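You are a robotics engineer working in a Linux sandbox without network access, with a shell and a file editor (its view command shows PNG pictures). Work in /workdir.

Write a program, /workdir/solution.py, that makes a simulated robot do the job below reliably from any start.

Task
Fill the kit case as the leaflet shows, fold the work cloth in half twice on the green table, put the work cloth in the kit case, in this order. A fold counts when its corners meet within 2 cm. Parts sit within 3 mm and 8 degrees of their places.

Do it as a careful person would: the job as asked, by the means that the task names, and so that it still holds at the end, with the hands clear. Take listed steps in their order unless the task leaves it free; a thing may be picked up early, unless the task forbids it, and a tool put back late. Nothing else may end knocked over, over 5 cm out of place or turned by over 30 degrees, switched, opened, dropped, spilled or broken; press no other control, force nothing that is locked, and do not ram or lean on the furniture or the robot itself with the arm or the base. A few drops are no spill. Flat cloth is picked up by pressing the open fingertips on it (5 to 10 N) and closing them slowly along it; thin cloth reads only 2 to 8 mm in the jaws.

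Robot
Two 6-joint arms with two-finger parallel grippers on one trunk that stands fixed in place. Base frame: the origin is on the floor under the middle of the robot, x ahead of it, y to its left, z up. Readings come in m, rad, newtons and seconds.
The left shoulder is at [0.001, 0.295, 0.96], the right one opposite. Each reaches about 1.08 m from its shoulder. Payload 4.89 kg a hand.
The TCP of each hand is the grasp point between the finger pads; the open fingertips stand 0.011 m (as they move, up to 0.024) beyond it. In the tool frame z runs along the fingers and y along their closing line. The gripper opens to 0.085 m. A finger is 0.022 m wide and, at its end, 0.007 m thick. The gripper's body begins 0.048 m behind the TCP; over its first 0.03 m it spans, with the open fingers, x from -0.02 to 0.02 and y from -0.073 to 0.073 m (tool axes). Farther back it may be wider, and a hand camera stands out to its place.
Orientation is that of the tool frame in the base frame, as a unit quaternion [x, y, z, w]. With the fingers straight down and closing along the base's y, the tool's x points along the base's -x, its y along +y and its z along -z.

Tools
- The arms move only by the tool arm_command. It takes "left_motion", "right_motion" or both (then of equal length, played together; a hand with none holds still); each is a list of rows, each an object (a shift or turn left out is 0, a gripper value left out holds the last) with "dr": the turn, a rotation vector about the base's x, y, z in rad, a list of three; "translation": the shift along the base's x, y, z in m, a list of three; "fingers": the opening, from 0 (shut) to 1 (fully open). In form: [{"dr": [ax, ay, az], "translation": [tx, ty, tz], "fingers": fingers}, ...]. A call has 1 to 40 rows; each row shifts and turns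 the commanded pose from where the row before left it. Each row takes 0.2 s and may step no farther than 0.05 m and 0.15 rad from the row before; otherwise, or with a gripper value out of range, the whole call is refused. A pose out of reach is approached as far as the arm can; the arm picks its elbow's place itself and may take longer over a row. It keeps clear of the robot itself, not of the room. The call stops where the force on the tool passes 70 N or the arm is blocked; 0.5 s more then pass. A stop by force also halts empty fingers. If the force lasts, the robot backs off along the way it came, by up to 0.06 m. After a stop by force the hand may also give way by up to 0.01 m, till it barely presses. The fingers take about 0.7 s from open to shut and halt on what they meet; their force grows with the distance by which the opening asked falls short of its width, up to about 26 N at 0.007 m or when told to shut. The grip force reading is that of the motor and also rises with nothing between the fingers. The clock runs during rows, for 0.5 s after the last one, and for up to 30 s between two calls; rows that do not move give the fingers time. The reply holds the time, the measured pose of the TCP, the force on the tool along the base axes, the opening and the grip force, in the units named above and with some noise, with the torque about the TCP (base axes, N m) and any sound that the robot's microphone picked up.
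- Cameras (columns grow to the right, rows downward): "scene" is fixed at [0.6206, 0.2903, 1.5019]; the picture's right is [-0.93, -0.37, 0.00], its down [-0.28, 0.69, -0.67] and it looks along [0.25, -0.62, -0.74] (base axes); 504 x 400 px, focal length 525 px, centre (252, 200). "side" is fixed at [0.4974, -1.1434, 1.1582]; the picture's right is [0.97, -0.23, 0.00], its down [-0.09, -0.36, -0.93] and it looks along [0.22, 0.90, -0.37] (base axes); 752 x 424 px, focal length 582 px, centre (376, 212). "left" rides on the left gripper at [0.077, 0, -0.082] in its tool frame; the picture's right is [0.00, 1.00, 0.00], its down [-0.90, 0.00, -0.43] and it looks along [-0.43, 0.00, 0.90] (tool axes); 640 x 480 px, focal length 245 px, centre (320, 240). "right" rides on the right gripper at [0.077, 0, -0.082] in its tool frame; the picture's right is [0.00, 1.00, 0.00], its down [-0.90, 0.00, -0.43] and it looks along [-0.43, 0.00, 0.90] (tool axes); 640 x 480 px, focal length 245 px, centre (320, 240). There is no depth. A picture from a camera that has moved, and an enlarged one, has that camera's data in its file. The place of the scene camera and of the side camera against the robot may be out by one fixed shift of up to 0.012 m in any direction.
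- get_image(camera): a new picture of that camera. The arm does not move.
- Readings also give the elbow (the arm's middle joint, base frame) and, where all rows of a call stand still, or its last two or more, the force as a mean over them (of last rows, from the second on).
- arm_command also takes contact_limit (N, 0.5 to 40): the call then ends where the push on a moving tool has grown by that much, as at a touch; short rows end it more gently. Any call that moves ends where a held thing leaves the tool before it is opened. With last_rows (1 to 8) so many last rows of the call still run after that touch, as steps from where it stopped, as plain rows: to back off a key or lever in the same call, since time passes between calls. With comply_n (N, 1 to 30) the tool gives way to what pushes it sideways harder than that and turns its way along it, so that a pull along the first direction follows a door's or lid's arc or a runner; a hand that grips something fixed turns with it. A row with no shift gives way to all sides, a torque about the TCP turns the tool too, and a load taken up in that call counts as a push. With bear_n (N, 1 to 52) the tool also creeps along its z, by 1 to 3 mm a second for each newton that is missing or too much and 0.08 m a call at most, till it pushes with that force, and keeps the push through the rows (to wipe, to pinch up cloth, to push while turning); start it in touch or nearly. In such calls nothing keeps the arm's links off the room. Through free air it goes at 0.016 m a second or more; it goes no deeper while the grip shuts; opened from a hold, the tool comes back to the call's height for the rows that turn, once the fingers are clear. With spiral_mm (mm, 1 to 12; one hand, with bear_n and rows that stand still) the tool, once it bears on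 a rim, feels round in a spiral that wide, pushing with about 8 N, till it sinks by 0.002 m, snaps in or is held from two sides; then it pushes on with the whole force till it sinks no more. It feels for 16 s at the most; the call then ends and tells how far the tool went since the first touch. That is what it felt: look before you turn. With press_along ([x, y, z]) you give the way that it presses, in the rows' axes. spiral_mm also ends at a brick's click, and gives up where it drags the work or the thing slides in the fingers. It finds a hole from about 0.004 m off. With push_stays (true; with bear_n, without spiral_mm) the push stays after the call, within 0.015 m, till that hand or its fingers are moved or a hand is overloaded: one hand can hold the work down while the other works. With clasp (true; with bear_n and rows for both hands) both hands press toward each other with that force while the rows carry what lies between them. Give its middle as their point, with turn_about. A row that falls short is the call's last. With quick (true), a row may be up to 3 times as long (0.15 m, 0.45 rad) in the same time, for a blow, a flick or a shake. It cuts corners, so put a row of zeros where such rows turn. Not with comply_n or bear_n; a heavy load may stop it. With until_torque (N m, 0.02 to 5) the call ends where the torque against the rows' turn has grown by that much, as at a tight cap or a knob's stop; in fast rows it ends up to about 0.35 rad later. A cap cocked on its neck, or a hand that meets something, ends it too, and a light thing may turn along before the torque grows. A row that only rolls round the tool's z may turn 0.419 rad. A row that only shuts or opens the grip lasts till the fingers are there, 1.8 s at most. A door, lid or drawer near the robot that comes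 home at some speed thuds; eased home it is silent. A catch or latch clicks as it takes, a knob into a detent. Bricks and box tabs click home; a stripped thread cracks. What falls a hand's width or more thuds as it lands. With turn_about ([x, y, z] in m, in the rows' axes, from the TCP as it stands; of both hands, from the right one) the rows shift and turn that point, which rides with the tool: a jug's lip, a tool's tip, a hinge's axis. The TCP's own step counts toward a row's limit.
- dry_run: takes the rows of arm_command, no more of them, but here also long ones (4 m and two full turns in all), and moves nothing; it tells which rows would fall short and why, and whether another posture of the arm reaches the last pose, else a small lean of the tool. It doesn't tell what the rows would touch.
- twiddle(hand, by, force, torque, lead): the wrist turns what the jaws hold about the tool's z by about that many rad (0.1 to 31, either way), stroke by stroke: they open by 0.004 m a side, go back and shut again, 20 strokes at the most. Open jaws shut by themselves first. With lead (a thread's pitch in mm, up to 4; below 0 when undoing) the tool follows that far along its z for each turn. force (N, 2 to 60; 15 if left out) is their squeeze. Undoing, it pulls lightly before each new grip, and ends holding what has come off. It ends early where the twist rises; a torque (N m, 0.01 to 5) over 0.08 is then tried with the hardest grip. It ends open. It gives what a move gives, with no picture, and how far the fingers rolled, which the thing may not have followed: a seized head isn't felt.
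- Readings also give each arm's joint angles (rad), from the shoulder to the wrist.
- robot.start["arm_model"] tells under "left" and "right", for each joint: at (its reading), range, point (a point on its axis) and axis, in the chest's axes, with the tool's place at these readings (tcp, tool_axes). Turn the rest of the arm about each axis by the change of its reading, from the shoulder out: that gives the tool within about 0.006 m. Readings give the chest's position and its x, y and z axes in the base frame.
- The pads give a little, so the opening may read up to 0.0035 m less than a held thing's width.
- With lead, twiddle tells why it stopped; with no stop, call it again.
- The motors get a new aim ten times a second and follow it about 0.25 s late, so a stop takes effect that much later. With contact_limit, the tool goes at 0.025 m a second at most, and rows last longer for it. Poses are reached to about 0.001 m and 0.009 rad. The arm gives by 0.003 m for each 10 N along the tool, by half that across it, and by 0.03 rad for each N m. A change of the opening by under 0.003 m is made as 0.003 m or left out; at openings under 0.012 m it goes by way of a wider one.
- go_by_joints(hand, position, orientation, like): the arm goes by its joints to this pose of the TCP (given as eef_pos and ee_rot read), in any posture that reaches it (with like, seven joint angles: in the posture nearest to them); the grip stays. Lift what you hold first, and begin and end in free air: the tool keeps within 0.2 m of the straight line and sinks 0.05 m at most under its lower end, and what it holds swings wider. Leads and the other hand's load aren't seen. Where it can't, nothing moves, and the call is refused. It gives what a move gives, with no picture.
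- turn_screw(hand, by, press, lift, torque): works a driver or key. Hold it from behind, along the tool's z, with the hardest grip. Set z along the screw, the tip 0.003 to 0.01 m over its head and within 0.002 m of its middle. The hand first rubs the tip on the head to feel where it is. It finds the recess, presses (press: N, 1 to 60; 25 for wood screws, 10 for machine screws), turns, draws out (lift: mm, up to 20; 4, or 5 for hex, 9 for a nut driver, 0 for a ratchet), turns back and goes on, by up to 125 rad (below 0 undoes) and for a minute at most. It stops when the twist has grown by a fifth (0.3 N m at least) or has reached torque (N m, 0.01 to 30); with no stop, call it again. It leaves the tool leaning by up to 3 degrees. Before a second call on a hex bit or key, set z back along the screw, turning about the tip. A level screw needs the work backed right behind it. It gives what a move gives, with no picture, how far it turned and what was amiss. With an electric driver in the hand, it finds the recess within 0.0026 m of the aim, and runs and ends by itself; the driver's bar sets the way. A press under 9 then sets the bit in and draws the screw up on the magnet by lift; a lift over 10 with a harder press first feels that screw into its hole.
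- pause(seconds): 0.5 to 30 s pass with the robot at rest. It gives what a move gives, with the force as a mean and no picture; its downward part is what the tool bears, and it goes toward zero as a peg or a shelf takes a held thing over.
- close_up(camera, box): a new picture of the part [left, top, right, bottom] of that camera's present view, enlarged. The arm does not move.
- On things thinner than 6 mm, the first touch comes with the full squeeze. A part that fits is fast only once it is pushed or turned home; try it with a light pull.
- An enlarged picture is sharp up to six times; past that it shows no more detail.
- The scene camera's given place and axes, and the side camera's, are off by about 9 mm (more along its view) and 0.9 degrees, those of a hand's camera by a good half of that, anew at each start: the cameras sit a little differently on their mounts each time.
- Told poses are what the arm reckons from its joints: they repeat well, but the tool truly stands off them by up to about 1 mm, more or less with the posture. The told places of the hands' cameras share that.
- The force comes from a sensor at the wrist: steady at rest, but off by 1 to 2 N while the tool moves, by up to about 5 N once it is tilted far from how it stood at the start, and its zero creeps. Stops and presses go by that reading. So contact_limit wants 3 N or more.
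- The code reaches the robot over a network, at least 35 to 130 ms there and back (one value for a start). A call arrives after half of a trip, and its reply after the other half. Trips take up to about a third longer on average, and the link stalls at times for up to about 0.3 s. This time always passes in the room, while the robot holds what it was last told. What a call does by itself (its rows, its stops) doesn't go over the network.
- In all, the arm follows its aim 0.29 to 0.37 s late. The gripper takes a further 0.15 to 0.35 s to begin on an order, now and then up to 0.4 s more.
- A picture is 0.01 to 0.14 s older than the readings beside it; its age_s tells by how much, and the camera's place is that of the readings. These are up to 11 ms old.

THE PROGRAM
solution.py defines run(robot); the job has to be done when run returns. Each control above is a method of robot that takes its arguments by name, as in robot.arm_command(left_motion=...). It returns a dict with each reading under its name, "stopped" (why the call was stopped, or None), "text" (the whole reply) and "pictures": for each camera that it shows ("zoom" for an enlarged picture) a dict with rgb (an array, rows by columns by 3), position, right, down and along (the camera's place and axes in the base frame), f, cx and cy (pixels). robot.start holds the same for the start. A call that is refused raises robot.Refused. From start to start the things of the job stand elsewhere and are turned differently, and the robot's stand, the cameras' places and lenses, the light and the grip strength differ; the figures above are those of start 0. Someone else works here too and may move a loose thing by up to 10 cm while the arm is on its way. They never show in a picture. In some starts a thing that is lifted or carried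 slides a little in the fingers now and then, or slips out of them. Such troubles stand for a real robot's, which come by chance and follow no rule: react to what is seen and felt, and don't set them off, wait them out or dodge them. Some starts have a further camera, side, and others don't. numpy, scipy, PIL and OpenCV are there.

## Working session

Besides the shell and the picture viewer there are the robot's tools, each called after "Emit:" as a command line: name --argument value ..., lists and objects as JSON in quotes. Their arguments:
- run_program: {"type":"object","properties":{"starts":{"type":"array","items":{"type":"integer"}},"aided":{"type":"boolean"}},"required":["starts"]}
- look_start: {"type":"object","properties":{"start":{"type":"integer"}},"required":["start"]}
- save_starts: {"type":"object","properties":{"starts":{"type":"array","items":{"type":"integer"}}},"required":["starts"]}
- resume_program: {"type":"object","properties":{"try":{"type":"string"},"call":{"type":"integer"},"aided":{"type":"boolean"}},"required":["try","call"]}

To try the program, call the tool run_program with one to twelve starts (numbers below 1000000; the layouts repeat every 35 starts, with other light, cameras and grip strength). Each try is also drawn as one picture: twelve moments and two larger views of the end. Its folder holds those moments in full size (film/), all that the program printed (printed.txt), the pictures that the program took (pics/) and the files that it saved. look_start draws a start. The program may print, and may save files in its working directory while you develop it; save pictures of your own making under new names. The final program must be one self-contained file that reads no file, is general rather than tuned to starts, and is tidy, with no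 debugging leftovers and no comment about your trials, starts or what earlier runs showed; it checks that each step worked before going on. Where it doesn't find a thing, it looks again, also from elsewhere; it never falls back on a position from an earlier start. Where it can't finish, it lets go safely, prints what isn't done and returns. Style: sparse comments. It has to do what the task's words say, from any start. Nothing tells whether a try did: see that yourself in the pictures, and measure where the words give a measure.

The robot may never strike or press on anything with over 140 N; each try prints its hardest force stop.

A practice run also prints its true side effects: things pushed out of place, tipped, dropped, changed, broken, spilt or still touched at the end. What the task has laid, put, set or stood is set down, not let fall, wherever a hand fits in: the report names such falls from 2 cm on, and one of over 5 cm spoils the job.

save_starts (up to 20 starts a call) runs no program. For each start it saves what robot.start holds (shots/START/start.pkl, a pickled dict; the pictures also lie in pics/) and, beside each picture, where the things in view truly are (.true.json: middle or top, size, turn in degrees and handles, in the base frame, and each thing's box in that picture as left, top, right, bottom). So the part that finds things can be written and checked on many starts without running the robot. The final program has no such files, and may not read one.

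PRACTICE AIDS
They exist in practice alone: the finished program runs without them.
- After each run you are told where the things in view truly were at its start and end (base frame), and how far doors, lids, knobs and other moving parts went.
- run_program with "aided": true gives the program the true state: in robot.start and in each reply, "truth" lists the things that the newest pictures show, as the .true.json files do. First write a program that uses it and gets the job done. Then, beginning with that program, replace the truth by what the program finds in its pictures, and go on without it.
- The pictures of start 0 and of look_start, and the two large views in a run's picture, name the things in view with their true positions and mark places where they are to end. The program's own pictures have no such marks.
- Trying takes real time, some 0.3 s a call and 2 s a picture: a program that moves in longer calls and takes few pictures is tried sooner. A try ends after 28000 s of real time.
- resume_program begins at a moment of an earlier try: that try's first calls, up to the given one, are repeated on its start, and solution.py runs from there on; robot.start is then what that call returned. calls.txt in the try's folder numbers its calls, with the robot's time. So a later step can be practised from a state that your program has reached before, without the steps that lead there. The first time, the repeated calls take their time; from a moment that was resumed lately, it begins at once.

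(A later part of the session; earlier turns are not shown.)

```bash
cd /workdir && sed -n 1,480p solution.py
```

```text
"""Fill the bracelet kit case, fold the work cloth twice and lay it in the case."""
from contextlib import suppress
from itertools import product

import cv2
import numpy as np
from scipy import ndimage
from scipy.optimize import least_squares
from scipy.spatial import cKDTree
from scipy.spatial.transform import Rotation

DEG = np.pi / 180
DOWN = Rotation.from_quat([0, 1, 0, 0])
UP = np.array([0.0, 0.0, 1.0])
TIP = 0.024
JAW = 0.085
CAMERA = np.array([0.077, 0.0, -0.082])
TABLE, TRAY, FLOOR, FOAM, RIM = 0.740, 0.744, 0.746, 0.760, 0.770
SLIDE = np.eye(6)[[0, 1, 5]]
TABLE_COLOUR = np.array([173, 195, 178])
TABLE_GREEN = np.array([-0.117, -0.089, 0.05, 0.045])
TRAY_COLOUR = np.array([0.0, 0.0, 0.05, 0.05])
FOAM_COLOUR = np.array([-0.03, 0.07, 0.08, 0.08])
WOOD_COLOUR = np.array([0.2, -0.37, 0.15, 0.07])
WAX_GLARE = np.array([0.05, -0.52, 0.13, 0.05])
CLOTH_COLOUR = np.array([0.52, -0.43, 0.18, 0.085])


class Trouble(Exception):
    """A step did not work."""


def unit(v):
    return np.asarray(v, float) / np.linalg.norm(v)


def wrap(angle, period=2 * np.pi):
    return (angle + period / 2) % period - period / 2


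def turn(angle):
    c, s = np.cos(angle), np.sin(angle)
    return np.array([[c, -s], [s, c]])


def heading(angle):
    return np.array([np.cos(angle), np.sin(angle)])


def about_z(angle):
    return Rotation.from_rotvec(UP * angle)


def yaw_of(rot):
    ahead = rot.apply([1, 0, 0])
    return np.arctan2(ahead[1], ahead[0])


def tip_rise(width):
    """How far the fingertips draw back from their shut place at this opening."""
    return 0.013 * (width / JAW) ** 2


def pose(xy, z, yaw=0.0, roll=0.0, tilt=0.0):
    """Place of the shut fingertips; tilt is about the closing line, roll is across it."""
    return np.array([xy[0], xy[1], z, yaw, roll, tilt], float)


def attitude(p):
    return Rotation.from_euler("ZXY", [p[3], p[4], -p[5]]) * DOWN


def raised(p, dz):
    return p + [0, 0, dz, 0, 0, 0]


def at_height(p, z):
    return raised(p, z - p[2])


def stretch(hand, p):
    """Distance that upper arm and forearm have to span for this pose."""
    side = 1 if hand == "left" else -1
    z = attitude(p).apply(UP)
    d = p[:3] - 0.266 * z - [0.06, 0.42 * side, 0.96]
    azimuth = np.arctan2(d[1], d[0]) + side * np.arcsin(0.134 / np.hypot(d[0], d[1]))
    normal = np.array([-np.sin(azimuth), np.cos(azimuth), 0])
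    d = d - 0.1 * unit(np.cross(z, normal))
    return np.linalg.norm(d - normal * (d @ normal))


class Arms:
    """Moves both arms through poses and keeps the newest readings."""

    def __init__(self, robot):
        self.robot = robot
        self.state = robot.start

    def frame(self, hand="right"):
        return np.array(self.state[hand + "_eef_pos"]), Rotation.from_quat(self.state[hand + "_ee_rot"])

    def at(self, hand="right"):
        tcp, rot = self.frame(hand)
        yaw, roll, pitch = (rot * DOWN.inv()).as_euler("ZXY")
        return np.array([*(tcp + rot.apply(UP * TIP)), yaw, roll, -pitch])

    def width(self, hand="right"):
        return self.state[hand + "_width"]

    def force(self, hand="right"):
        return np.array(self.state[hand + "_contact_force"])

    def play(self, rows, **options):
        """Sends rows for one or both hands; returns why the motion was stopped, if it was."""
        for i in range(0, len(next(iter(rows.values()))), 40):
            motion = {hand + "_motion": r[i:i + 40] for hand, r in rows.items()}
            try:
                self.state = self.robot.arm_command(**motion, **options)
            except self.robot.Refused as refusal:
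                raise Trouble(f"a move was refused ({refusal})") from refusal
            if self.state["stopped"]:
                return self.state["stopped"]
        return None

    def plan(self, paths, step=0.04, swing=0.12):
        now = {hand: self.at(hand) for hand in paths}
        rows = {hand: [] for hand in paths}
        for goals in zip(*paths.values()):
            spans = [goal - now[hand] for hand, goal in zip(paths, goals)]
            count = int(np.ceil(max(max(np.linalg.norm(s[:3]) / step, np.abs(s[3:]).sum() / swing) for s in spans)))
            count = max(count, 1)
            for hand, goal in zip(paths, goals):
                way = np.linspace(now[hand], goal, count + 1)
                rots = [attitude(p) for p in way]
                tcps = [p[:3] - r.apply(UP * TIP) for p, r in zip(way, rots)]
                rows[hand] += [{"translation": (tcps[i + 1] - tcps[i]).tolist(),
                                "dr": (rots[i + 1] * rots[i].inv()).as_rotvec().tolist()} for i in range(count)]
                now[hand] = goal
        return rows

    def move(self, right=None, left=None, step=0.04, swing=0.12, jaws=None, slack=0.012, **options):
        """Goes through the poses; unless a stop ends the move, the hands have to arrive."""
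        paths = {hand: np.atleast_2d(p) for hand, p in (("right", right), ("left", left)) if p is not None}
        rows = self.plan(paths, step, swing)
        if jaws is not None:
            for r in rows.values():
                r[0]["fingers"] = min(1.0, jaws / JAW)
        stop = self.play(rows, **options)
        if stop:
            return stop
        for hand, path in paths.items():
            if self.miss(hand, path[-1]) > slack:
                self.play(self.plan({hand: path[-1:]}, step, swing), **options)
            if self.miss(hand, path[-1]) > slack:
                raise Trouble(f"the {hand} arm did not reach {np.round(path[-1][:3], 3)}")
        return None

    def miss(self, hand, goal):
        error = self.at(hand) - goal
        return max(np.linalg.norm(error[:3]), 0.15 * np.abs(error[3:]).max())

    def rest(self, rows=2):
        return self.play({"right": [{"translation": [0, 0, 0]}] * rows})

    def grip(self, widths, hands=("right",), **options):
        rows = [{"fingers": float(np.clip(w / JAW, 0, 1))} for w in widths]
        return self.play({hand: rows for hand in hands}, **options)

    def give_up(self):
        """Sets down whatever the hands hold and lifts them clear."""
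        for hand in ("right", "left"):
            if self.state[hand + "_finger_force"] > 5:
                self.play(self.plan({hand: [at_height(self.at(hand), TABLE)]}, 0.01), contact_limit=4)
            self.grip([self.width(hand) + 0.015], [hand])
            self.play(self.plan({hand: [at_height(self.at(hand), max(0.95, self.at(hand)[2]))]}))


def chroma(rgb):
    logs = np.log(rgb + np.float32(4))
    return logs[..., [0, 2]] - logs[..., [1]]


def likeness(rgb, colour):
    """1 at the colour (two log ratios, then the leeway in saturation and in hue), falling to 0."""
    off = (chroma(rgb) - np.float32(colour[:2])) @ np.float32(turn(np.arctan2(colour[1], colour[0])) / colour[2:])
    return np.exp(-np.sum(off ** 2, axis=-1) ** 2 / 8)


def burnt(picture):
    """The share of overexposed pixels."""
    return np.mean(picture["rgb"].max(axis=2) > 252)


def level(xy, z):
    xy = np.asarray(xy, float)
    return np.concatenate([xy, np.broadcast_to(z, xy.shape[:-1])[..., None]], axis=-1)


class View:
    """A hand-camera picture with its geometry; mount is the camera's error on its bracket."""

    def __init__(self, picture, mount, gain=1.0):
        self.rgb = np.minimum(picture["rgb"] * np.float32(gain), np.float32(255 * np.min(gain)))
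        self.f = picture["f"]
        self.centre = np.array([picture["cx"], picture["cy"]]) - 0.5
        self.told_eye = np.array(picture["position"], float)
        self.told_axes = Rotation.from_matrix([picture["right"], picture["down"], picture["along"]])
        self.hidden = np.zeros(self.rgb.shape[:2], np.uint8)
        self.remount(mount)

    def remount(self, mount):
        self.eye = self.told_eye + self.told_axes.inv().apply(mount[:3])
        self.axes = (Rotation.from_rotvec(mount[3:6]) * self.told_axes).as_matrix()

    def project(self, points):
        d = (np.asarray(points) - self.eye) @ self.axes.T
        return self.centre + self.f * d[..., :2] / np.maximum(d[..., 2:], 1e-3)

    def locate(self, pixels, z):
        flat = (np.asarray(pixels, float) - self.centre) / self.f
        rays = flat @ self.axes[:2] + self.axes[2]
        return self.eye + rays * ((z - self.eye[2]) / np.minimum(rays[..., 2:], -1e-3))

    def scale(self, point):
        """Pixels to the metre at that point."""
        return self.f / max((point - self.eye) @ self.axes[2], 0.02)

    def cover(self, solids, margin=0.001):
        """Mask of the pixels that these convex solids take up."""
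        mask = np.zeros(self.rgb.shape[:2], np.uint8)
        for solid in solids:
            hull = cv2.convexHull(np.clip(self.project(solid), -1e4, 1e4).astype(np.int32))
            cv2.fillConvexPoly(mask, hull, 1)
            cv2.polylines(mask, [hull], True, 1, max(1, int(2 * margin * self.scale(solid.mean(axis=0)))))
        return mask

    def clear(self, pixels, mask=None):
        mask = self.hidden if mask is None else mask
        u, v = np.moveaxis(np.clip(pixels, 0, np.array(mask.shape[::-1]) - 1).astype(int), -1, 0)
        return self.inside(pixels) & (mask[v, u] == 0)

    def inside(self, pixels, margin=2):
        return np.all((pixels >= margin) & (pixels <= np.array(self.rgb.shape[1::-1]) - 1 - margin), axis=-1)

    def sample(self, pixels, layer=None):
        layer = self.rgb if layer is None else layer
        grid = np.asarray(pixels, np.float32)
        return cv2.remap(layer, grid[..., 0], grid[..., 1], cv2.INTER_LINEAR, borderMode=cv2.BORDER_REPLICATE)

    def plan(self, corner, shape, cell, z, yaw=0.0):
        """The picture laid flat at height z; rows run along x, columns along y."""
        xy = np.moveaxis(np.indices(shape), 0, -1) * cell @ turn(yaw).T + corner
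        pixels = self.project(level(xy, z))
        return self.sample(pixels), self.clear(pixels)

    def edges(self, layer, points, tangents, reach):
        """Finds the edge across a contour: a fall to its right in a plain layer, any step in a coloured one."""
        at = self.project(points)
        along = self.project(points + 1e-4 * tangents) - at
        normal = along[:, ::-1] * [-1, 1] / (np.linalg.norm(along, axis=1, keepdims=True) + 1e-12)
        steps = np.arange(-reach - 2, reach + 2.1, 0.5)
        profile = self.sample(at[:, None] + steps[:, None] * normal[:, None], layer)
        fall = -2 * ndimage.gaussian_filter1d(profile, 2, axis=1, order=1, mode="nearest")
        if fall.ndim == 3:
            fall = np.linalg.norm(fall, axis=2)
        peaks = (fall >= np.roll(fall, 1, 1)) & (fall >= np.roll(fall, -1, 1))
        worth = np.sqrt(np.maximum(fall, 0)) * peaks / (1 + (steps / reach) ** 2)
        k, i = np.arange(len(at)), 4 + worth[:, 4:-4].argmax(axis=1)
        before, peak, after = fall[k, i - 1], fall[k, i], fall[k, i + 1]
        found = peaks[k, i] & self.inside(at, reach + 2) & self.clear(at)
        offset = steps[i] + 0.25 * (after - before) / np.maximum(2 * peak - before - after, 1e-6)
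        return at + np.where(found, offset, 0)[:, None] * normal, normal, np.where(found, peak, 0)

    def silhouette(self, points, count=72):
        """Points spread round the outline of a convex solid, with their tangents."""
        pixels = self.project(points)
        ring = cv2.convexHull(pixels.astype(np.float32), returnPoints=False).ravel()
        following = np.roll(ring, -1)
        ends = np.r_[0, np.cumsum(np.linalg.norm(pixels[following] - pixels[ring], axis=1))]
        spot = np.interp((np.arange(count) + 0.5) / count * ends[-1], ends, np.arange(len(ends)))
        k = spot.astype(int)
        sides = points[following[k]] - points[ring[k]]
        return points[ring[k]] + (spot - k)[:, None] * sides, sides / np.linalg.norm(sides, axis=1, keepdims=True)


def balance(view):
    """Gains that give the green table, the commonest colour in front of the robot, its own colour."""
    flat, seen = view.plan([0.63, -0.55], (60, 160), 0.005, TABLE)
    pixels = flat[seen & (flat[..., 1] > 70) & (flat.max(axis=2) < 250)]
    ratios = chroma(pixels)
    counts, a, b = np.histogram2d(*ratios.T, bins=60, range=[(-0.45, 0.15), (-0.4, 0.2)])
    i, j = np.unravel_index(ndimage.gaussian_filter(counts, 2).argmax(), counts.shape)
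    return TABLE_COLOUR / np.median(pixels[np.linalg.norm(ratios - [a[i], b[j]], axis=1) < 0.04], axis=0)


def circle(radius, count=36):
    angles = np.linspace(0, 2 * np.pi, count, endpoint=False)
    out = heading(angles).T
    return radius * out, out @ turn(np.pi / 2).T


def rectangle(half, count=10):
    """Points along the four sides, anticlockwise and clear of the corners, with their tangents."""
    side = np.c_[np.ones(count), np.linspace(-0.85, 0.85, count)]
    turns = [turn(k * np.pi / 2).T for k in range(4)]
    return np.vstack([side @ t for t in turns]) * half, np.repeat([t[1] for t in turns], count, axis=0)


class Part:
    """A part of the kit: its shape, the coloured ring or disc near its top, its pocket and where it is."""

    def __init__(self, name, size, bevel, colour, mark, pocket, taper=None):
        self.name, self.colour, self.mark = name, np.array(colour), np.array(mark) / 1000
        self.half, self.height = np.array(size[:2]) / 2000, size[2] / 1000
        self.round = size[0] == size[1]
        self.pocket, self.hole = np.array(pocket) / 1000, self.half + (0.0006 if self.round else 0.0012)
        rim = circle(1)[0] if self.round else np.array([[1, 1], [1, -1], [-1, 1], [-1, -1]])
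        b, shoulder = bevel / 1000, self.height - (taper or bevel) / 1000
        self.solid = np.vstack([level(rim * (self.half - inset), z)
                                for inset, z in ((b, 0), (0, b), (0, shoulder), (b, self.height))])
        self.pos, self.rot = None, Rotation.identity()
        self.seated = False

    def body(self):
        return self.pos + self.rot.apply(self.solid)

    def middle(self):
        return self.pos + self.rot.apply(UP * self.height / 2)

    def pocket_rim(self):
        points, tangents = circle(self.hole[0]) if self.round else rectangle(self.hole)
        return points + self.pocket, tangents

    def in_pocket(self, xy):
        d = np.abs(xy - self.pocket)
        return self.hole[0] - np.hypot(*d.T) if self.round else (self.hole - d).min(axis=-1)


def kit():
    """The parts in the leaflet's order, with their pockets in the case's frame (mm)."""
    return [
        Part("mint spool", (28.8, 28.8, 44), 0.5, (-0.145, -0.005, 0.055, 0.04), (9, 13.4, 37.6), (-62, -26)),
        Part("rose spool", (28.8, 28.8, 44), 0.5, (0.36, 0.17, 0.14, 0.06), (9, 13.4, 37.6), (-62, 26)),
        Part("blue bead tube", (21.8, 21.8, 56), 0.6, (-0.52, 0.63, 0.28, 0.15), (0, 10.5, 56), (-62, -72)),
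        Part("amber bead tube", (21.8, 21.8, 56), 0.6, (0.5, -1.0, 0.22, 0.1), (0, 10.5, 56), (-62, 72)),
        Part("wax block", (23.6, 39.6, 32), 1.5, (0.18, -0.82, 0.22, 0.06), (0, 11.5, 32), (-123, -67)),
        Part("clasp tin", (42, 42, 30), 1.3, (0.0, 0.02, 0.06, 0.05), (0, 20.7, 29.5), (-123, 68)),
        Part("glue stick", (15.6, 15.6, 62), 1.0, (1.08, -0.13, 0.28, 0.12), (0, 7, 62), (-123, -18), taper=16),
        Part("needle case", (15.8, 15.8, 52), 2.0, (0.52, -0.27, 0.13, 0.06), (0, 7.5, 51), (-123, 18)),
    ]


class Frame:
    """A place and a turn on the table."""

    def __init__(self, xy, yaw):
        self.xy, self.yaw = np.array(xy), yaw

    def world(self, local):
        return np.asarray(local) @ turn(self.yaw).T + self.xy

    def local(self, xy):
        return (np.asarray(xy)[..., :2] - self.xy) @ turn(self.yaw)


class Case(Frame):
    """The kit case; its x runs from the foam to the cloth bay."""

    HALF = np.array([0.16, 0.10])
    FOAM_MIDDLE, FOAM_HALF = np.array([-0.0935, 0.0]), np.array([0.062, 0.0957])
    BAY, BAY_HALF = np.array([0.064, 0.0]), np.array([0.089, 0.095])

    def borders(self, view, parts, wood_only):
        """The visible borders of the wood in the case's frame, with the wood on their left."""
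        inner, along = rectangle(self.FOAM_HALF, 16)
        outer = rectangle(self.HALF - 0.0007, 16)[0]
        within = np.sum((self.local(view.eye) - outer) * (along @ turn(np.pi / 2).T), axis=1) > 0
        points = [level(inner + self.FOAM_MIDDLE, np.where(along[:, 1] > 0.5, FOAM, RIM)),
                  level(outer, np.where(within, RIM, TABLE + 0.002))]
        tangents = [-along, along]
        for part in parts:
            rim, along = part.pocket_rim()
            for z, other in ((FOAM, FLOOR), (FLOOR, FOAM)) * (not part.seated):
                depth = part.in_pocket(self.local(view.locate(view.project(level(self.world(rim), z)), other)))
                seen = (depth > 0) | (depth < -0.0022) & (z == FOAM and not wood_only)
                points.append(level(rim[seen], z))
                tangents.append(along[seen])
        return np.vstack(points), np.vstack(tangents)

    def measure(self, view, parts, reach):
        """The edges found near the borders, and how many there should be."""
        rough = reach > 0.0015
        points, tangents = self.borders(view, parts, rough)
        layer = (view.rgb[..., 0] - 0.7 * view.rgb[..., 2]) / 100 if rough else np.log(view.rgb + 20)
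        pixels = max(2.0, reach * view.scale(level(self.world(self.FOAM_MIDDLE), FOAM)))
        found, normal, strength = view.edges(layer, level(self.world(points[:, :2]), points[:, 2]),
                                             level(tangents @ turn(self.yaw).T, 0), pixels)
        covered = view.cover([part.body() for part in parts if part.pos is not None], 0.0015)
        shown = view.clear(found, covered | view.hidden)
        good = shown & (strength > 0.02)
        return (points[good], found[good], normal[good]), shown.sum()

    def misfit(self, view, points, found, normal):
        wall = np.any(np.abs(points[:, :2] - self.FOAM_MIDDLE) > self.FOAM_HALF - 0.001, axis=1)
        off = view.project(level(self.world(points[:, :2]), points[:, 2])) - found
        return np.sum(off * normal, axis=1) * np.where(wall, 0.4, 1)

    def refine(self, view, parts, reaches=(0.005, 0.002, 0.0012, 0.0008)):
        """Fits the case to one view; returns the share of its visible borders that agree."""
        scale = view.scale(level(self.world(self.FOAM_MIDDLE), FOAM))
        for reach in reaches:
            (edges, count), start = self.measure(view, parts, reach), np.array([*self.xy, self.yaw])
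            if len(edges[0]) < 12:
                return 0
            fit = least_squares(lambda q: np.r_[Case(q[:2], q[2]).misfit(view, *edges), (q - start) * [100, 100, 30]],
                                start, loss="cauchy", f_scale=max(0.4, reach * scale / 5), x_scale=1e-3)
            self.xy, self.yaw = fit.x[:2], fit.x[2]
        return np.sum(np.abs(fit.fun[:-3]) < max(0.8, 0.0004 * scale)) / max(count, 40)


def find_case(view, near, span):
    """Matches the pattern of dark foam and wood over places and turns."""
    cell, size = 0.002, 181
    count = int(2 * span / cell) + size
    corner = np.asarray(near) - count // 2 * cell
    flat, seen = view.plan(corner, (count, count), cell, FOAM)
    foam = likeness(flat, FOAM_COLOUR) * (flat[..., 1] < 110) * (flat[..., 1] > 35)
    around = likeness(flat, TABLE_GREEN) + likeness(flat, TRAY_COLOUR) * (flat[..., 1] > 150)
    layers = np.float32(np.dstack([foam - likeness(flat, WOOD_COLOUR), -around]) * seen[..., None])
    grid = (np.moveaxis(np.indices((size, size)), 0, -1) - size // 2) * cell
    best = (0.0, None)
    for yaw in np.arange(-45, 46, 2.5) * DEG:
        local = grid @ turn(yaw)
        inside = np.all(np.abs(local) < Case.HALF, axis=-1)
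        pattern = inside * np.where(local[..., 0] > 0, -0.3, -1.0)
        pattern[np.all(np.abs(local - Case.FOAM_MIDDLE) < Case.FOAM_HALF, axis=-1)] = 1
        score = cv2.matchTemplate(layers, np.float32(np.dstack([pattern, inside])), cv2.TM_CCORR) / abs(pattern).sum()
        if score.max() > best[0]:
            peak = np.array(np.unravel_index(score.argmax(), score.shape))
            best = (score.max(), Case(corner + (peak + size // 2) * cell, yaw))
    return best[1] if best[0] > 0.2 else None


def pocket_floors(view, case, parts):
    """Pairs the patches of wood that show through the foam with the nearest pockets."""
    ratios = chroma(cv2.GaussianBlur(view.rgb, (0, 0), 1.5))
    _, _, stats, pixels = cv2.connectedComponentsWithStats(np.uint8(ratios[..., 0] - ratios[..., 1] > 0.25))
    sizes = np.sqrt(stats[:, cv2.CC_STAT_AREA]) / view.scale(level(case.world(Case.FOAM_MIDDLE), FOAM))
    pixels = pixels[(sizes > 0.005) & (sizes < 0.05)]
    pockets = level([part.pocket for part in parts], (FOAM + FLOOR) / 2)
    gaps, nearest = cKDTree(pockets[:, :2]).query(case.local(view.locate(pixels, pockets[0, 2])))
    return pockets[nearest[gaps < 0.016]], pixels[gaps < 0.016]


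def fit_mount(views, case, parts):
    """Finds the camera's error on its bracket from views of the empty pockets, and with it the case."""
    def placed(q):
        for view in views:
            view.remount(q[:6])
        return Case(q[6:8], q[8])

    def by_floors(q):
        case = placed(q)
        return np.concatenate([(view.project(level(case.world(points[:, :2]), points[:, 2])) - pixels).ravel()
                               for view, (points, pixels) in zip(views, floors)] + [100 * q[:6]])

    def by_edges(q):
        case = placed(q)
        return np.concatenate([case.misfit(view, *found) for view, found in zip(views, edges)] + [15 * q[:6]])

    q = np.r_[np.zeros(6), case.xy, case.yaw]
    cases = [find_case(view, case.xy, 0.04) or case for view in views]
    for _ in range(3):
        floors = [pocket_floors(view, c, parts) for view, c in zip(views, cases)]
        q = least_squares(by_floors, q, loss="cauchy", f_scale=4, x_scale=1e-3).x
        cases = [placed(q)] * len(views)
    for reach in (0.002, 0.0012, 0.0008):
        case = placed(q)
        edges = [case.measure(view, parts, reach)[0] for view in views]
        q = least_squares(by_edges, q, loss="cauchy", f_scale=400 * reach, x_scale=1e-3).x
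```

```bash
cd /workdir && sed -n 480,950p solution.py
```

```text
        q = least_squares(by_edges, q, loss="cauchy", f_scale=400 * reach, x_scale=1e-3).x
    case = placed(q)
    agreeing = [np.sum(np.abs(case.misfit(view, *found)) < 1) for view, found in zip(views, edges)]
    return (q[:6], case) if min(agreeing) > 150 else None


def contour(view, part, pos, rot):
    """The part's outline in this view, and the ring of a spool's thread, in the part's own frame."""
    points, tangents = view.silhouette(pos + rot.apply(part.solid))
    points, tangents = rot.inv().apply(points - pos), rot.inv().apply(tangents)
    if part.mark[0] > 0 and unit(view.eye - pos) @ rot.apply(UP) > 0.6:
        ring, along = circle(part.mark[1], 28)
        points, tangents = np.vstack([points, level(ring, part.mark[2])]), np.vstack([tangents, level(along, 0)])
    return points, tangents


def fit_part(view, part, pos, rot, moves, reaches=(0.002, 0.001, 0.0006)):
    """Fits the outline by the given moves (shift, turn about the middle); returns the share that agrees too."""
    logs, scale, hub = np.log(view.rgb + 20), view.scale(pos), UP * part.height / 2

    def moved(q):
        new = Rotation.from_rotvec(q @ moves[:, 3:]) * rot
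        return pos + q @ moves[:, :3] + rot.apply(hub) - new.apply(hub), new

    for reach in reaches:
        points, tangents = contour(view, part, pos, rot)
        found, normal, strength = view.edges(logs, pos + rot.apply(points), rot.apply(tangents), max(2, reach * scale))
        good = strength > 0.012

        def misfit(q):
            p, r = moved(q)
            return np.r_[np.sum((view.project(p + r.apply(points)) - found) * normal, axis=1)[good], q]

        fit = least_squares(misfit, np.zeros(len(moves)), loss="cauchy", f_scale=max(0.4, reach * scale / 4),
                            x_scale=1e-3)
        pos, rot = moved(fit.x)
    return pos, rot, np.sum(np.abs(fit.fun[:good.sum()]) < max(0.7, 0.0003 * scale)) / len(points)


def grain(rgb, blur):
    """Direction of the edges as (cos, sin) of the doubled angle, near unit length wherever there is one."""
    logs = cv2.GaussianBlur(np.log(rgb + 20), (0, 0), blur)
    gx, gy = (cv2.Sobel(logs, cv2.CV_32F, *order) * blur / 8 for order in ((1, 0), (0, 1)))
    xx, yy, xy = (gx * gx).sum(axis=2), (gy * gy).sum(axis=2), (gx * gy).sum(axis=2)
    return np.dstack([xx - yy, 2 * xy]) / (xx + yy + 0.02 ** 2)[..., None]


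def support(view, field, points, tangents):
    """How well the picture's edges run along each of several contours."""
    at = view.project(points)
    along = view.project(points + 1e-4 * tangents) - at
    double = 2 * np.arctan2(along[..., 1], along[..., 0])
    seen = view.sample(at, field)
    return -np.mean((seen[..., 0] * np.cos(double) + seen[..., 1] * np.sin(double)) * view.clear(at), axis=-1)


def mark_share(view, part, pos, rot):
    """How much the part's top looks as it should; the grey tin is known by the lettering on its lid."""
    radii = np.linspace(part.mark[0] + 0.001, part.mark[1] - 0.0015, 8)
    pixels = view.project(pos + level([circle(r, 32)[0] for r in radii], part.mark[2]) @ rot.as_matrix().T)
    rgb = view.sample(pixels)
    share = np.mean(likeness(rgb, part.colour) * view.inside(pixels) * (rgb.max(axis=-1) > 35))
    if part.colour[0] == 0:
        steps = np.abs(np.diff(rgb[..., 1]))
        share *= np.clip(steps[2:4].mean() / (0.9 * steps[5:].mean() + 0.5) - 1, 0, 1)
    return float(share)


def ground(view, part, pos):
    """Height of what the part rests on, told by the colour beside its foot."""
    ring = circle(part.half.max() + 0.002)[0]
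    ring = ring[ring @ unit((view.eye - pos)[:2]) > 0]
    rgb = view.sample(view.project(pos + level(ring, 0))[None])[0]
    shares = {TRAY: likeness(rgb, TRAY_COLOUR), TABLE: likeness(rgb, TABLE_GREEN),
              FLOOR: likeness(rgb, WOOD_COLOUR), TABLE + 0.002: likeness(rgb, CLOTH_COLOUR)}
    return max(shares, key=lambda z: shares[z].mean())


def find_round(view, part, near, span):
    """Looks for a round part standing within span of near; returns score, place and turn."""
    cell, (inner, outer, height) = 0.001, part.mark
    count, corner = int(2 * span / cell) + 51, np.asarray(near[:2]) - span - 25 * cell
    flat, seen = view.plan(corner, (count, count), cell, TRAY + height)
    down, across = (np.indices((51, 51)) - 25) * cell
    radius, double = np.hypot(down, across), 2 * np.arctan2(down, across)
    disc, ring = (radius >= inner) & (radius < outer - 0.0005), np.abs(radius - outer) < 0.0008
    field = grain(flat, 0.9) * seen[..., None]
    edge = sum(cv2.filter2D(field[..., i], -1, ring * f(double) / ring.sum()) for i, f in enumerate((np.cos, np.sin)))
    score = cv2.filter2D(likeness(flat, part.colour) * seen, -1, disc / disc.sum()) * (0.1 + np.maximum(edge, 0))
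    score = np.pad(score[25:-25, 25:-25], 25)
    peaks = np.argwhere((score == ndimage.maximum_filter(score, 15)) & (score > max(0.04, 0.4 * score.max())))
    best, rot = (0.0, None, None), about_z(yaw_of(part.rot))
    shifts = level(np.mgrid[-5:6, -5:6].reshape(2, -1).T * 0.001, 0)
    for peak in sorted(peaks, key=lambda p: -score[tuple(p)])[:4]:
        pos = level(corner + peak * cell, TRAY)
        field = grain(view.rgb, max(0.8, 0.0006 * view.scale(pos)))
        points, tangents = contour(view, part, pos, rot)
        pos += shifts[support(view, field, pos + rot.apply(points) + shifts[:, None], rot.apply(tangents)).argmax()]
        pos = view.locate(view.project(pos + UP * part.height / 2), ground(view, part, pos) + part.height / 2)
        pos, _, share = fit_part(view, part, pos - UP * part.height / 2, rot, SLIDE[:2])
        best = max(best, (share * mark_share(view, part, pos, rot), pos, rot), key=lambda t: t[0])
    return best


def find_block(view, part, near, span):
    """Fits the block's outline to each patch of its colour; returns score, place and turn."""
    yellow = cv2.GaussianBlur(np.maximum(likeness(view.rgb, part.colour), likeness(view.rgb, WAX_GLARE)), (0, 0), 1.5)
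    patches, count = ndimage.label(yellow > 0.45)
    ways, best = circle(1, 24)[0], (0.0, None, None)
    for k in np.argsort(-np.bincount(patches.ravel())[1:])[:min(count, 3)]:
        pixels = np.argwhere(patches == k + 1)[:, ::-1]
        pos = view.locate(pixels.mean(axis=0), TRAY + part.height / 2) - UP * part.height / 2
        if np.abs(pos[:2] - near[:2]).max() > span + 0.01 or len(pixels) < (0.018 * view.scale(pos)) ** 2:
            continue
        z, extent = ground(view, part, pos), (pixels @ ways.T).max(axis=0)

        def misfit(q):
            return (view.project(level(q[:2], z) + about_z(q[2]).apply(part.solid)) @ ways.T).max(axis=0) - extent

        q = min((least_squares(misfit, [*pos[:2], yaw], loss="soft_l1", x_scale=[1, 1, 50]) for yaw in (0, 1, 2)),
                key=lambda fit: fit.cost).x
        pos, rot, share = fit_part(view, part, level(q[:2], z), about_z(q[2]), SLIDE, (0.0012, 0.0006))
        filled = yellow[view.cover([pos + rot.apply(part.solid)], 0) > 0].mean()
        best = max(best, (share * filled, pos, rot), key=lambda t: t[0])
    return best


def find_standing(view, part, near, span):
    return (find_round if part.round else find_block)(view, part, near, span)


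def table_edges(view, case):
    """The x of the table's near edge and the y of its right edge."""
    cell, corner = 0.002, np.array([0.4, case.xy[1] - 0.7])
    flat, seen = view.plan(corner, (300, 400), cell, TABLE)
    top = cv2.GaussianBlur(likeness(flat, TABLE_GREEN) + likeness(flat, CLOTH_COLOUR), (0, 0), 1) > 0.5
    top = ndimage.binary_opening(top & seen, iterations=3)
    if top.sum() * cell ** 2 < 0.05:
        return None
    first = [np.percentile(top.argmax(axis=k)[top.any(axis=k)], 25) for k in (0, 1)]
    return corner + np.array(first) * cell + 0.002


class Cloth(Frame):
    """The cloth's outline seen from above; the next fold runs along its y, and the last one lies at +y."""

    CORNERS = np.array([[-1, -1], [1, -1], [1, 1], [-1, 1]])

    def __init__(self, points, sure, yaw):
        angle = cv2.minAreaRect(points.astype(np.float32))[2] * DEG
        ways = self.CORNERS @ turn(yaw + wrap(angle - yaw, np.pi / 2)).T
        corners = points[(points @ ways.T).argmax(axis=0)]
        along = self.CORNERS[:, 0] @ corners
        super().__init__(corners.mean(axis=0), np.arctan2(along[1], along[0]))
        self.outline, self.corners = self.local(points), self.local(corners)
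        self.size = (self.CORNERS * self.corners).sum(axis=0) / 2
        self.area = cv2.contourArea(points.astype(np.float32))
        self.sure, self.whole = sure, sure.all()

    def turned(self, angle):
        return Cloth(self.world(self.outline), self.sure, self.yaw + angle)

    def halfway(self, y):
        """The point midway between the two edges, which are wavy, at this y."""
        x = self.outline[np.abs(self.outline[:, 1] - y) < 0.012, 0]
        return np.array([(x[x > 0].mean() + x[x < 0].mean()) / 2, y])

    def agreement(self, view, edges):
        """The share of the outline on the table that has cloth just within it and none just outside."""
        rings = self.world([self.outline[self.sure] * (1 + margin / self.size) for margin in (-0.024, 0.024, 0.024)])
        pixels = view.project(level(rings, TABLE + np.array([[0.004], [0.002], [0.018]])))
        rgb = view.sample(pixels)
        agreeing = (chroma(rgb[0])[:, 0] > 0.1) & (likeness(rgb[1:], CLOTH_COLOUR).min(axis=0) < 0.5)
        shown = np.all(view.clear(pixels) & np.all(rings > edges, axis=-1), axis=0)
        return np.sum(agreeing & shown) / max(shown.sum(), 1)

    def follow(self, seen):
        """Moves this outline onto what is seen of the cloth now; says whether the two agree."""
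        tree, points = cKDTree(self.outline), seen.world(seen.outline[seen.sure][::4])
        starts = [[*self.xy, self.yaw], [*seen.world([(seen.size[0] - self.size[0]) / 2, 0]), seen.yaw]]
        fit = min((least_squares(lambda q: tree.query(Frame(q[:2], q[2]).local(points))[0], start, loss="soft_l1",
                                 f_scale=0.002, x_scale=[1, 1, 8], diff_step=2e-4, max_nfev=40) for start in starts),
                  key=lambda f: f.cost)
        self.xy, self.yaw = fit.x[:2], fit.x[2]
        return np.percentile(fit.fun, 90) < 0.006


def find_cloth(view, near, span, yaw, edges, z):
    cell = 0.001
    count, corner = int(2 * span / cell), np.asarray(near) - span
    flat, seen = view.plan(corner, (count, count), cell, z)
    seen &= np.all(np.moveaxis(np.indices(seen.shape), 0, -1) * cell + corner > edges, axis=-1)
    samples = flat[(likeness(flat, CLOTH_COLOUR) > 0.3) & seen]
    if len(samples) * cell ** 2 < 0.002:
        return None
    colour = np.r_[np.median(chroma(samples), axis=0), CLOTH_COLOUR[2:]]
    orange = (cv2.GaussianBlur(likeness(flat, colour), (0, 0), 1) > 0.4) & seen
    orange = cv2.morphologyEx(orange.astype(np.uint8), cv2.MORPH_CLOSE, np.ones((5, 5)))
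    rings = cv2.findContours(orange, cv2.RETR_EXTERNAL, cv2.CHAIN_APPROX_NONE)[0]
    ring = max(rings, key=cv2.contourArea, default=None)
    if ring is None or cv2.contourArea(ring) * cell ** 2 < 0.004:
        return None
    ring = ring[:, 0, ::-1]
    return Cloth(corner + ring * cell, ndimage.binary_erosion(seen, iterations=3)[tuple(ring.T)], yaw)


def finger_solids(width):
    """Pads, links and body of the gripper as convex solids in the tool's frame."""
    gap, tip = width / 2 + 0.001, TIP - tip_rise(width)
    pad = [(0.011, gap, gap + 0.007, tip), (0.011, gap, gap + 0.007, tip - 0.038)]
    link = [(0.011, gap + 0.006, gap + 0.014, tip - 0.01), (0.016, gap + 0.006, gap + 0.022, tip - 0.037)]
    knuckle = [link[1], (0.021, 0.012, 0.06 + gap / 3, -0.05)]
    body = [(0.024, 0, 0.075, -0.046), (0.038, 0, 0.075, -0.07)]
    return [np.array([(sx * x, sy * y, z) for x, *ys, z in solid for y in ys for sx in (-1, 1)])
            for solid in (pad, link, knuckle, body) for sy in (-1, 1)]


class Cell(Arms):
    """The robot with its right hand camera and what it knows of the table."""

    PARK = pose((0.45, 0.3), 1.05)

    def __init__(self, robot):
        super().__init__(robot)
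        self.mount, self.gain = np.zeros(6), 1.0
        self.parts, self.case = kit(), None

    def look(self, point=None, half=0.1):
        """A picture from the resting hand, enlarged to half metres either side of the point."""
        self.rest()
        tcp, rot = self.frame()
        box = None if point is None else self.box(point, half)
        picture = self.shoot(box)
        for _ in range(3):
            if burnt(picture) > 0.15:
                picture = min(picture, self.shoot(box), key=burnt)
        view = View(picture, self.mount, self.gain)
        view.hidden = view.cover([tcp + rot.apply(solid) for solid in finger_solids(self.width())], 0.0005)
        return view

    def box(self, point, half):
        tcp, rot = self.frame()
        lens = self.robot.start["pictures"]["right"]
        axes = np.array([lens["right"], lens["down"], lens["along"]])
        axes = (rot * Rotation.from_quat(self.robot.start["right_ee_rot"]).inv()).apply(axes)
        d = axes @ (point - tcp - rot.apply(CAMERA)) - self.mount[:3]
        size, scale = np.array(lens["rgb"].shape[1::-1]) / 2, lens["f"] / max(d[2], 0.05)
        reach = size * np.clip(half * scale / size[0], 1 / 6, 1)
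        middle = np.clip(size + scale * d[:2], reach, 2 * size - reach)
        return [int(v) for v in np.r_[middle - reach, middle + reach]]

    def shoot(self, box):
        if box:
            return self.robot.close_up(camera="right", box=box)["pictures"]["zoom"]
        return self.robot.get_image(camera="right")["pictures"]["right"]

    def travel(self, goal, height=0.87, **options):
        """Goes up, across at a safe height, and down to the goal."""
        now = self.at()
        height = max(height, min(now[2], goal[2]))
        way = [at_height(p, max(height, p[2])) for p in (now, goal)]
        way = way[int(now[2] > height - 0.002):] + [goal] * int(goal[2] < height - 0.002)
        return self.move(way, **options)

    def reaching(self, xy, heights, yaw, limit=0.795):
        """The smallest tilt with which the right hand gets to these heights above xy, or None."""
        for tilt in np.arange(0, 31, 3) * DEG:
            if all(stretch("right", pose(xy, z, yaw, 0, tilt)) < limit for z in heights):
                return tilt
        return None

    def survey(self):
        """Finds the case from high up, and calibrates the camera on its pockets."""
        self.move(left=self.PARK, right=pose((0.70, -0.27), 1.05), jaws=JAW)
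        for spot in ((0.70, -0.27), (0.72, -0.05), (0.68, -0.45), (0.66, -0.2)):
            self.travel(pose(spot, 1.05))
            self.gain = 1.0
            self.gain = balance(self.look())
            self.case = find_case(self.look(), (0.8, spot[1]), 0.3)
            if self.case and self.calibrate():
                return
        raise Trouble("the kit case was not found")

    def calibrate(self):
        foam, views = self.case.world(Case.FOAM_MIDDLE), []
        for yaw, z, tilt in ((-70, 0.80, 0), (-20, 0.95, 20), (120, 0.88, -15), (110, 0.80, 0), (40, 0.80, 10)):
            self.move(pose(foam, z, yaw * DEG, 0, tilt * DEG))
            views.append(self.look(level(foam, FOAM), 0.14))
        fitted = fit_mount(views, self.case, self.parts)
        if fitted:
            self.mount, self.case = fitted
        return bool(fitted)

    def check_case(self, view):
        """Finds the case anew in a view that shows most of it."""
        found = find_case(view, self.case.xy, 0.14)
        if not found:
            return False
        guesses = [found] + [Case(self.case.xy, self.case.yaw)] * int(np.linalg.norm(found.xy - self.case.xy) < 0.015)
        share, case = max(((guess.refine(view, self.parts), guess) for guess in guesses), key=lambda t: t[0])
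        if share < 0.55:
            return False
        self.case = case
        for part in self.parts:
            if part.seated:
                part.pos, part.rot = level(case.world(part.pocket), FLOOR), about_z(case.yaw)
        return True

    def relocate_case(self):
        for z, aside in ((0.95, 0.0), (1.02, 0.06), (1.02, -0.08), (0.9, 0.0)):
            self.travel(pose(self.case.world((-0.07, aside)), z))
            if self.check_case(self.look(level(self.case.world((-0.04, 0)), FOAM), 0.3)):
                return
        raise Trouble("the kit case was lost from sight")

    def overlook(self, xy, half, height=0.36):
        """Brings the camera to this height over the table, with xy amid the part of its view that the hand leaves."""
        for tilt in np.arange(0, 41, 4) * DEG:
            goal = pose(xy, TABLE + height, 0, 0, tilt)
            goal[:3] += attitude(goal).apply(UP * TIP - CAMERA) - [height * np.tan(tilt + 10 * DEG), 0, 0]
            if stretch("right", goal) < 0.79:
                break
        self.travel(goal)
        return self.look(level(xy, TABLE), half)


def finger_gap(p, width, obstacles):
    """Least distance from the fingers, opened to this width, to the points."""
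    d = attitude(p).inv().apply(obstacles - p[:3]) + UP * tip_rise(width)
    thickness = 0.007 + np.clip(-d[:, 2] - 0.03, 0, 0.02)
    across = np.maximum(width / 2 - np.abs(d[:, 1]), np.abs(d[:, 1]) - width / 2 - thickness)
    out = np.c_[np.abs(d[:, 0]) - 0.011, across, d[:, 2]]
    return np.min(np.linalg.norm(np.maximum(out, 0), axis=1) + np.minimum(out.max(axis=1), 0))


class Filler:
    """Moves the parts from the tray to their pockets."""

    CARRY = 0.822
    SIDES = (0, 80, -60)

    def __init__(self, cell):
        self.cell = cell
        self.tray = self.held = self.grip = self.end = None

    def run(self):
        self.find_all()
        for _ in range(3):
            for part in self.cell.parts:
                self.fill(part)
            self.inspect([part for part in self.cell.parts if part.seated], self.SIDES)
            if all(part.seated for part in self.cell.parts):
                return
        raise Trouble("the kit case could not be filled")

    def fill(self, part):
        try:
            for _ in range(3):
                if not part.seated and self.pick(part):
                    self.place(part)
        except Trouble as trouble:
            print(f"Leaving the {part.name} for later: {trouble}.")
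            if self.held:
                self.put_back(part)

    def scan(self, parts, places):
        """Looks down on one place after another until these parts are clearly seen."""
        cell, scores = self.cell, dict.fromkeys(parts, 0.2)
        for place in places:
            xy = np.minimum(place - [0.03, 0], [0.8, 0.1])
            cell.travel(pose(xy, 1.0, 0, 0, cell.reaching(xy, [1.0], 0) or 0), jaws=JAW)
            view = cell.look(level(place, RIM), 0.27)
            for part in parts:
                score, pos, rot = find_standing(view, part, place, 0.17)
                if score > scores[part]:
                    scores[part], part.pos, part.rot = score, pos, rot
            if min(scores.values()) > 0.28:
                break
        missing = [part.name for part in parts if scores[part] <= 0.2]
        if missing:
            raise Trouble(f"the {' and the '.join(missing)} could not be found")

    def find_all(self):
        cell = self.cell
        self.tray = cell.case.world((-0.02, 0.2)) + np.array([(0, 0), (-0.03, 0.08), (0, -0.1), (0.04, 0.02)])
        self.scan(cell.parts, self.tray)
        block = next(part for part in cell.parts if not part.round)
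        for part in cell.parts:
            if part.round:
                part.rot = about_z(wrap(yaw_of(block.rot), np.pi / 2))

    def obstacles(self, part):
        case = self.cell.case
        edges = [rectangle(half, 40)[0] + middle for half, middle in
                 ((Case.FOAM_HALF, Case.FOAM_MIDDLE), (Case.HALF, 0), (Case.BAY_HALF, Case.BAY))]
        points = [level(case.world(np.vstack(edges)), z) for z in (RIM, RIM - 0.005)]
        for other in self.cell.parts:
            if other is not part:
                rim = (circle(other.half[0], 24) if other.round else rectangle(other.half))[0]
                points += [other.pos + other.rot.apply(level(rim, z)) for z in np.linspace(0, other.height, 7)]
        return np.vstack(points)

    def plan_grip(self, part):
        """The grip with most room for the fingers both at the part and at its pocket."""
        cell, obstacles, width = self.cell, self.obstacles(part), 2 * part.half[0]
        pocket, spin = cell.case.world(part.pocket), cell.case.yaw - yaw_of(part.rot)
        depth = min(0.026, part.height - 0.013) - tip_rise(width)
        if part.round:
            grips = [(yaw, yaw + wrap(spin)) for yaw in cell.case.yaw - wrap(spin) + np.arange(-90, 121, 15) * DEG]
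        else:
            start = wrap(yaw_of(part.rot) + np.pi / 2, np.pi)
            grips = [(yaw, cell.case.yaw + end) for yaw in (start, start + np.pi) for end in (-np.pi / 2, np.pi / 2)
                     if yaw < 2.3]
        best = None
        for yaw, end in grips:
            tilts = [cell.reaching(xy, (z + depth, self.CARRY + depth), angle)
                     for xy, z, angle in ((part.pos, part.pos[2], yaw), (pocket, FLOOR, end))]
            if None in tilts:
                continue
            grip = pose(part.pos, part.pos[2] + depth, yaw, 0, max(tilts))
            room = min(finger_gap(grip, width + 0.014, obstacles) - 0.002,
                       finger_gap(pose(pocket, FLOOR + depth, end, 0, max(tilts)), width + 0.005, obstacles))
            worth = min(room, 0.005) - 0.004 * max(tilts) - 0.0005 * abs(yaw - 0.8) - 0.0002 * abs(end + 0.5 - yaw)
            if best is None or worth > best[0]:
                best = (worth, grip, end)
        if best is None:
            raise Trouble(f"the {part.name} is out of reach")
        return best[1], best[2] - cell.case.yaw

    def spot(self, part, span):
        """Looks for the part from where the hand is; says whether it was seen."""
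        view = self.cell.look(part.middle(), span + 0.04)
        score, pos, rot = find_standing(view, part, part.pos, span)
        if score > 0.25:
            part.pos, part.rot = pos, rot
        return score > 0.25

    def confirm(self, part):
        """Checks that the part is between the open fingers, and measures it once more."""
        view = self.cell.look(part.middle(), 0.055)
        part.pos, part.rot, share = fit_part(view, part, part.pos, part.rot, SLIDE[:2] if part.round else SLIDE)
        return share > 0.4

    def search(self, part):
        self.scan([part], [part.pos[:2], *self.tray, self.cell.case.xy])

    def pick(self, part):
        cell, width = self.cell, 2 * part.half[0]
        for _ in range(5):
            grip, self.end = self.plan_grip(part)
            cell.travel(at_height(grip, 0.82), 0.835, jaws=width + 0.014)
            if not self.spot(part, 0.03):
                self.search(part)
            elif np.linalg.norm(part.pos[:2] - grip[:2]) < 0.008:
                break
        else:
            return False
        grip[:2] = part.pos[:2]
        if not part.round:
            grip[3] += wrap(yaw_of(part.rot) + np.pi / 2 - grip[3], np.pi)
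        cell.move(at_height(grip, part.pos[2] + part.height + 0.012))
        touched = cell.move(grip, step=0.01, contact_limit=6)
        if touched or not self.confirm(part):
            cell.move(at_height(grip, 0.83))
            return False
        cell.grip([width + 0.003, width - 0.008, width - 0.008])
        if abs(cell.width() - width + 0.001) > 0.004:
            cell.grip([width + 0.014])
            cell.move(at_height(grip, 0.83))
            return False
        tcp, rot = cell.frame()
```

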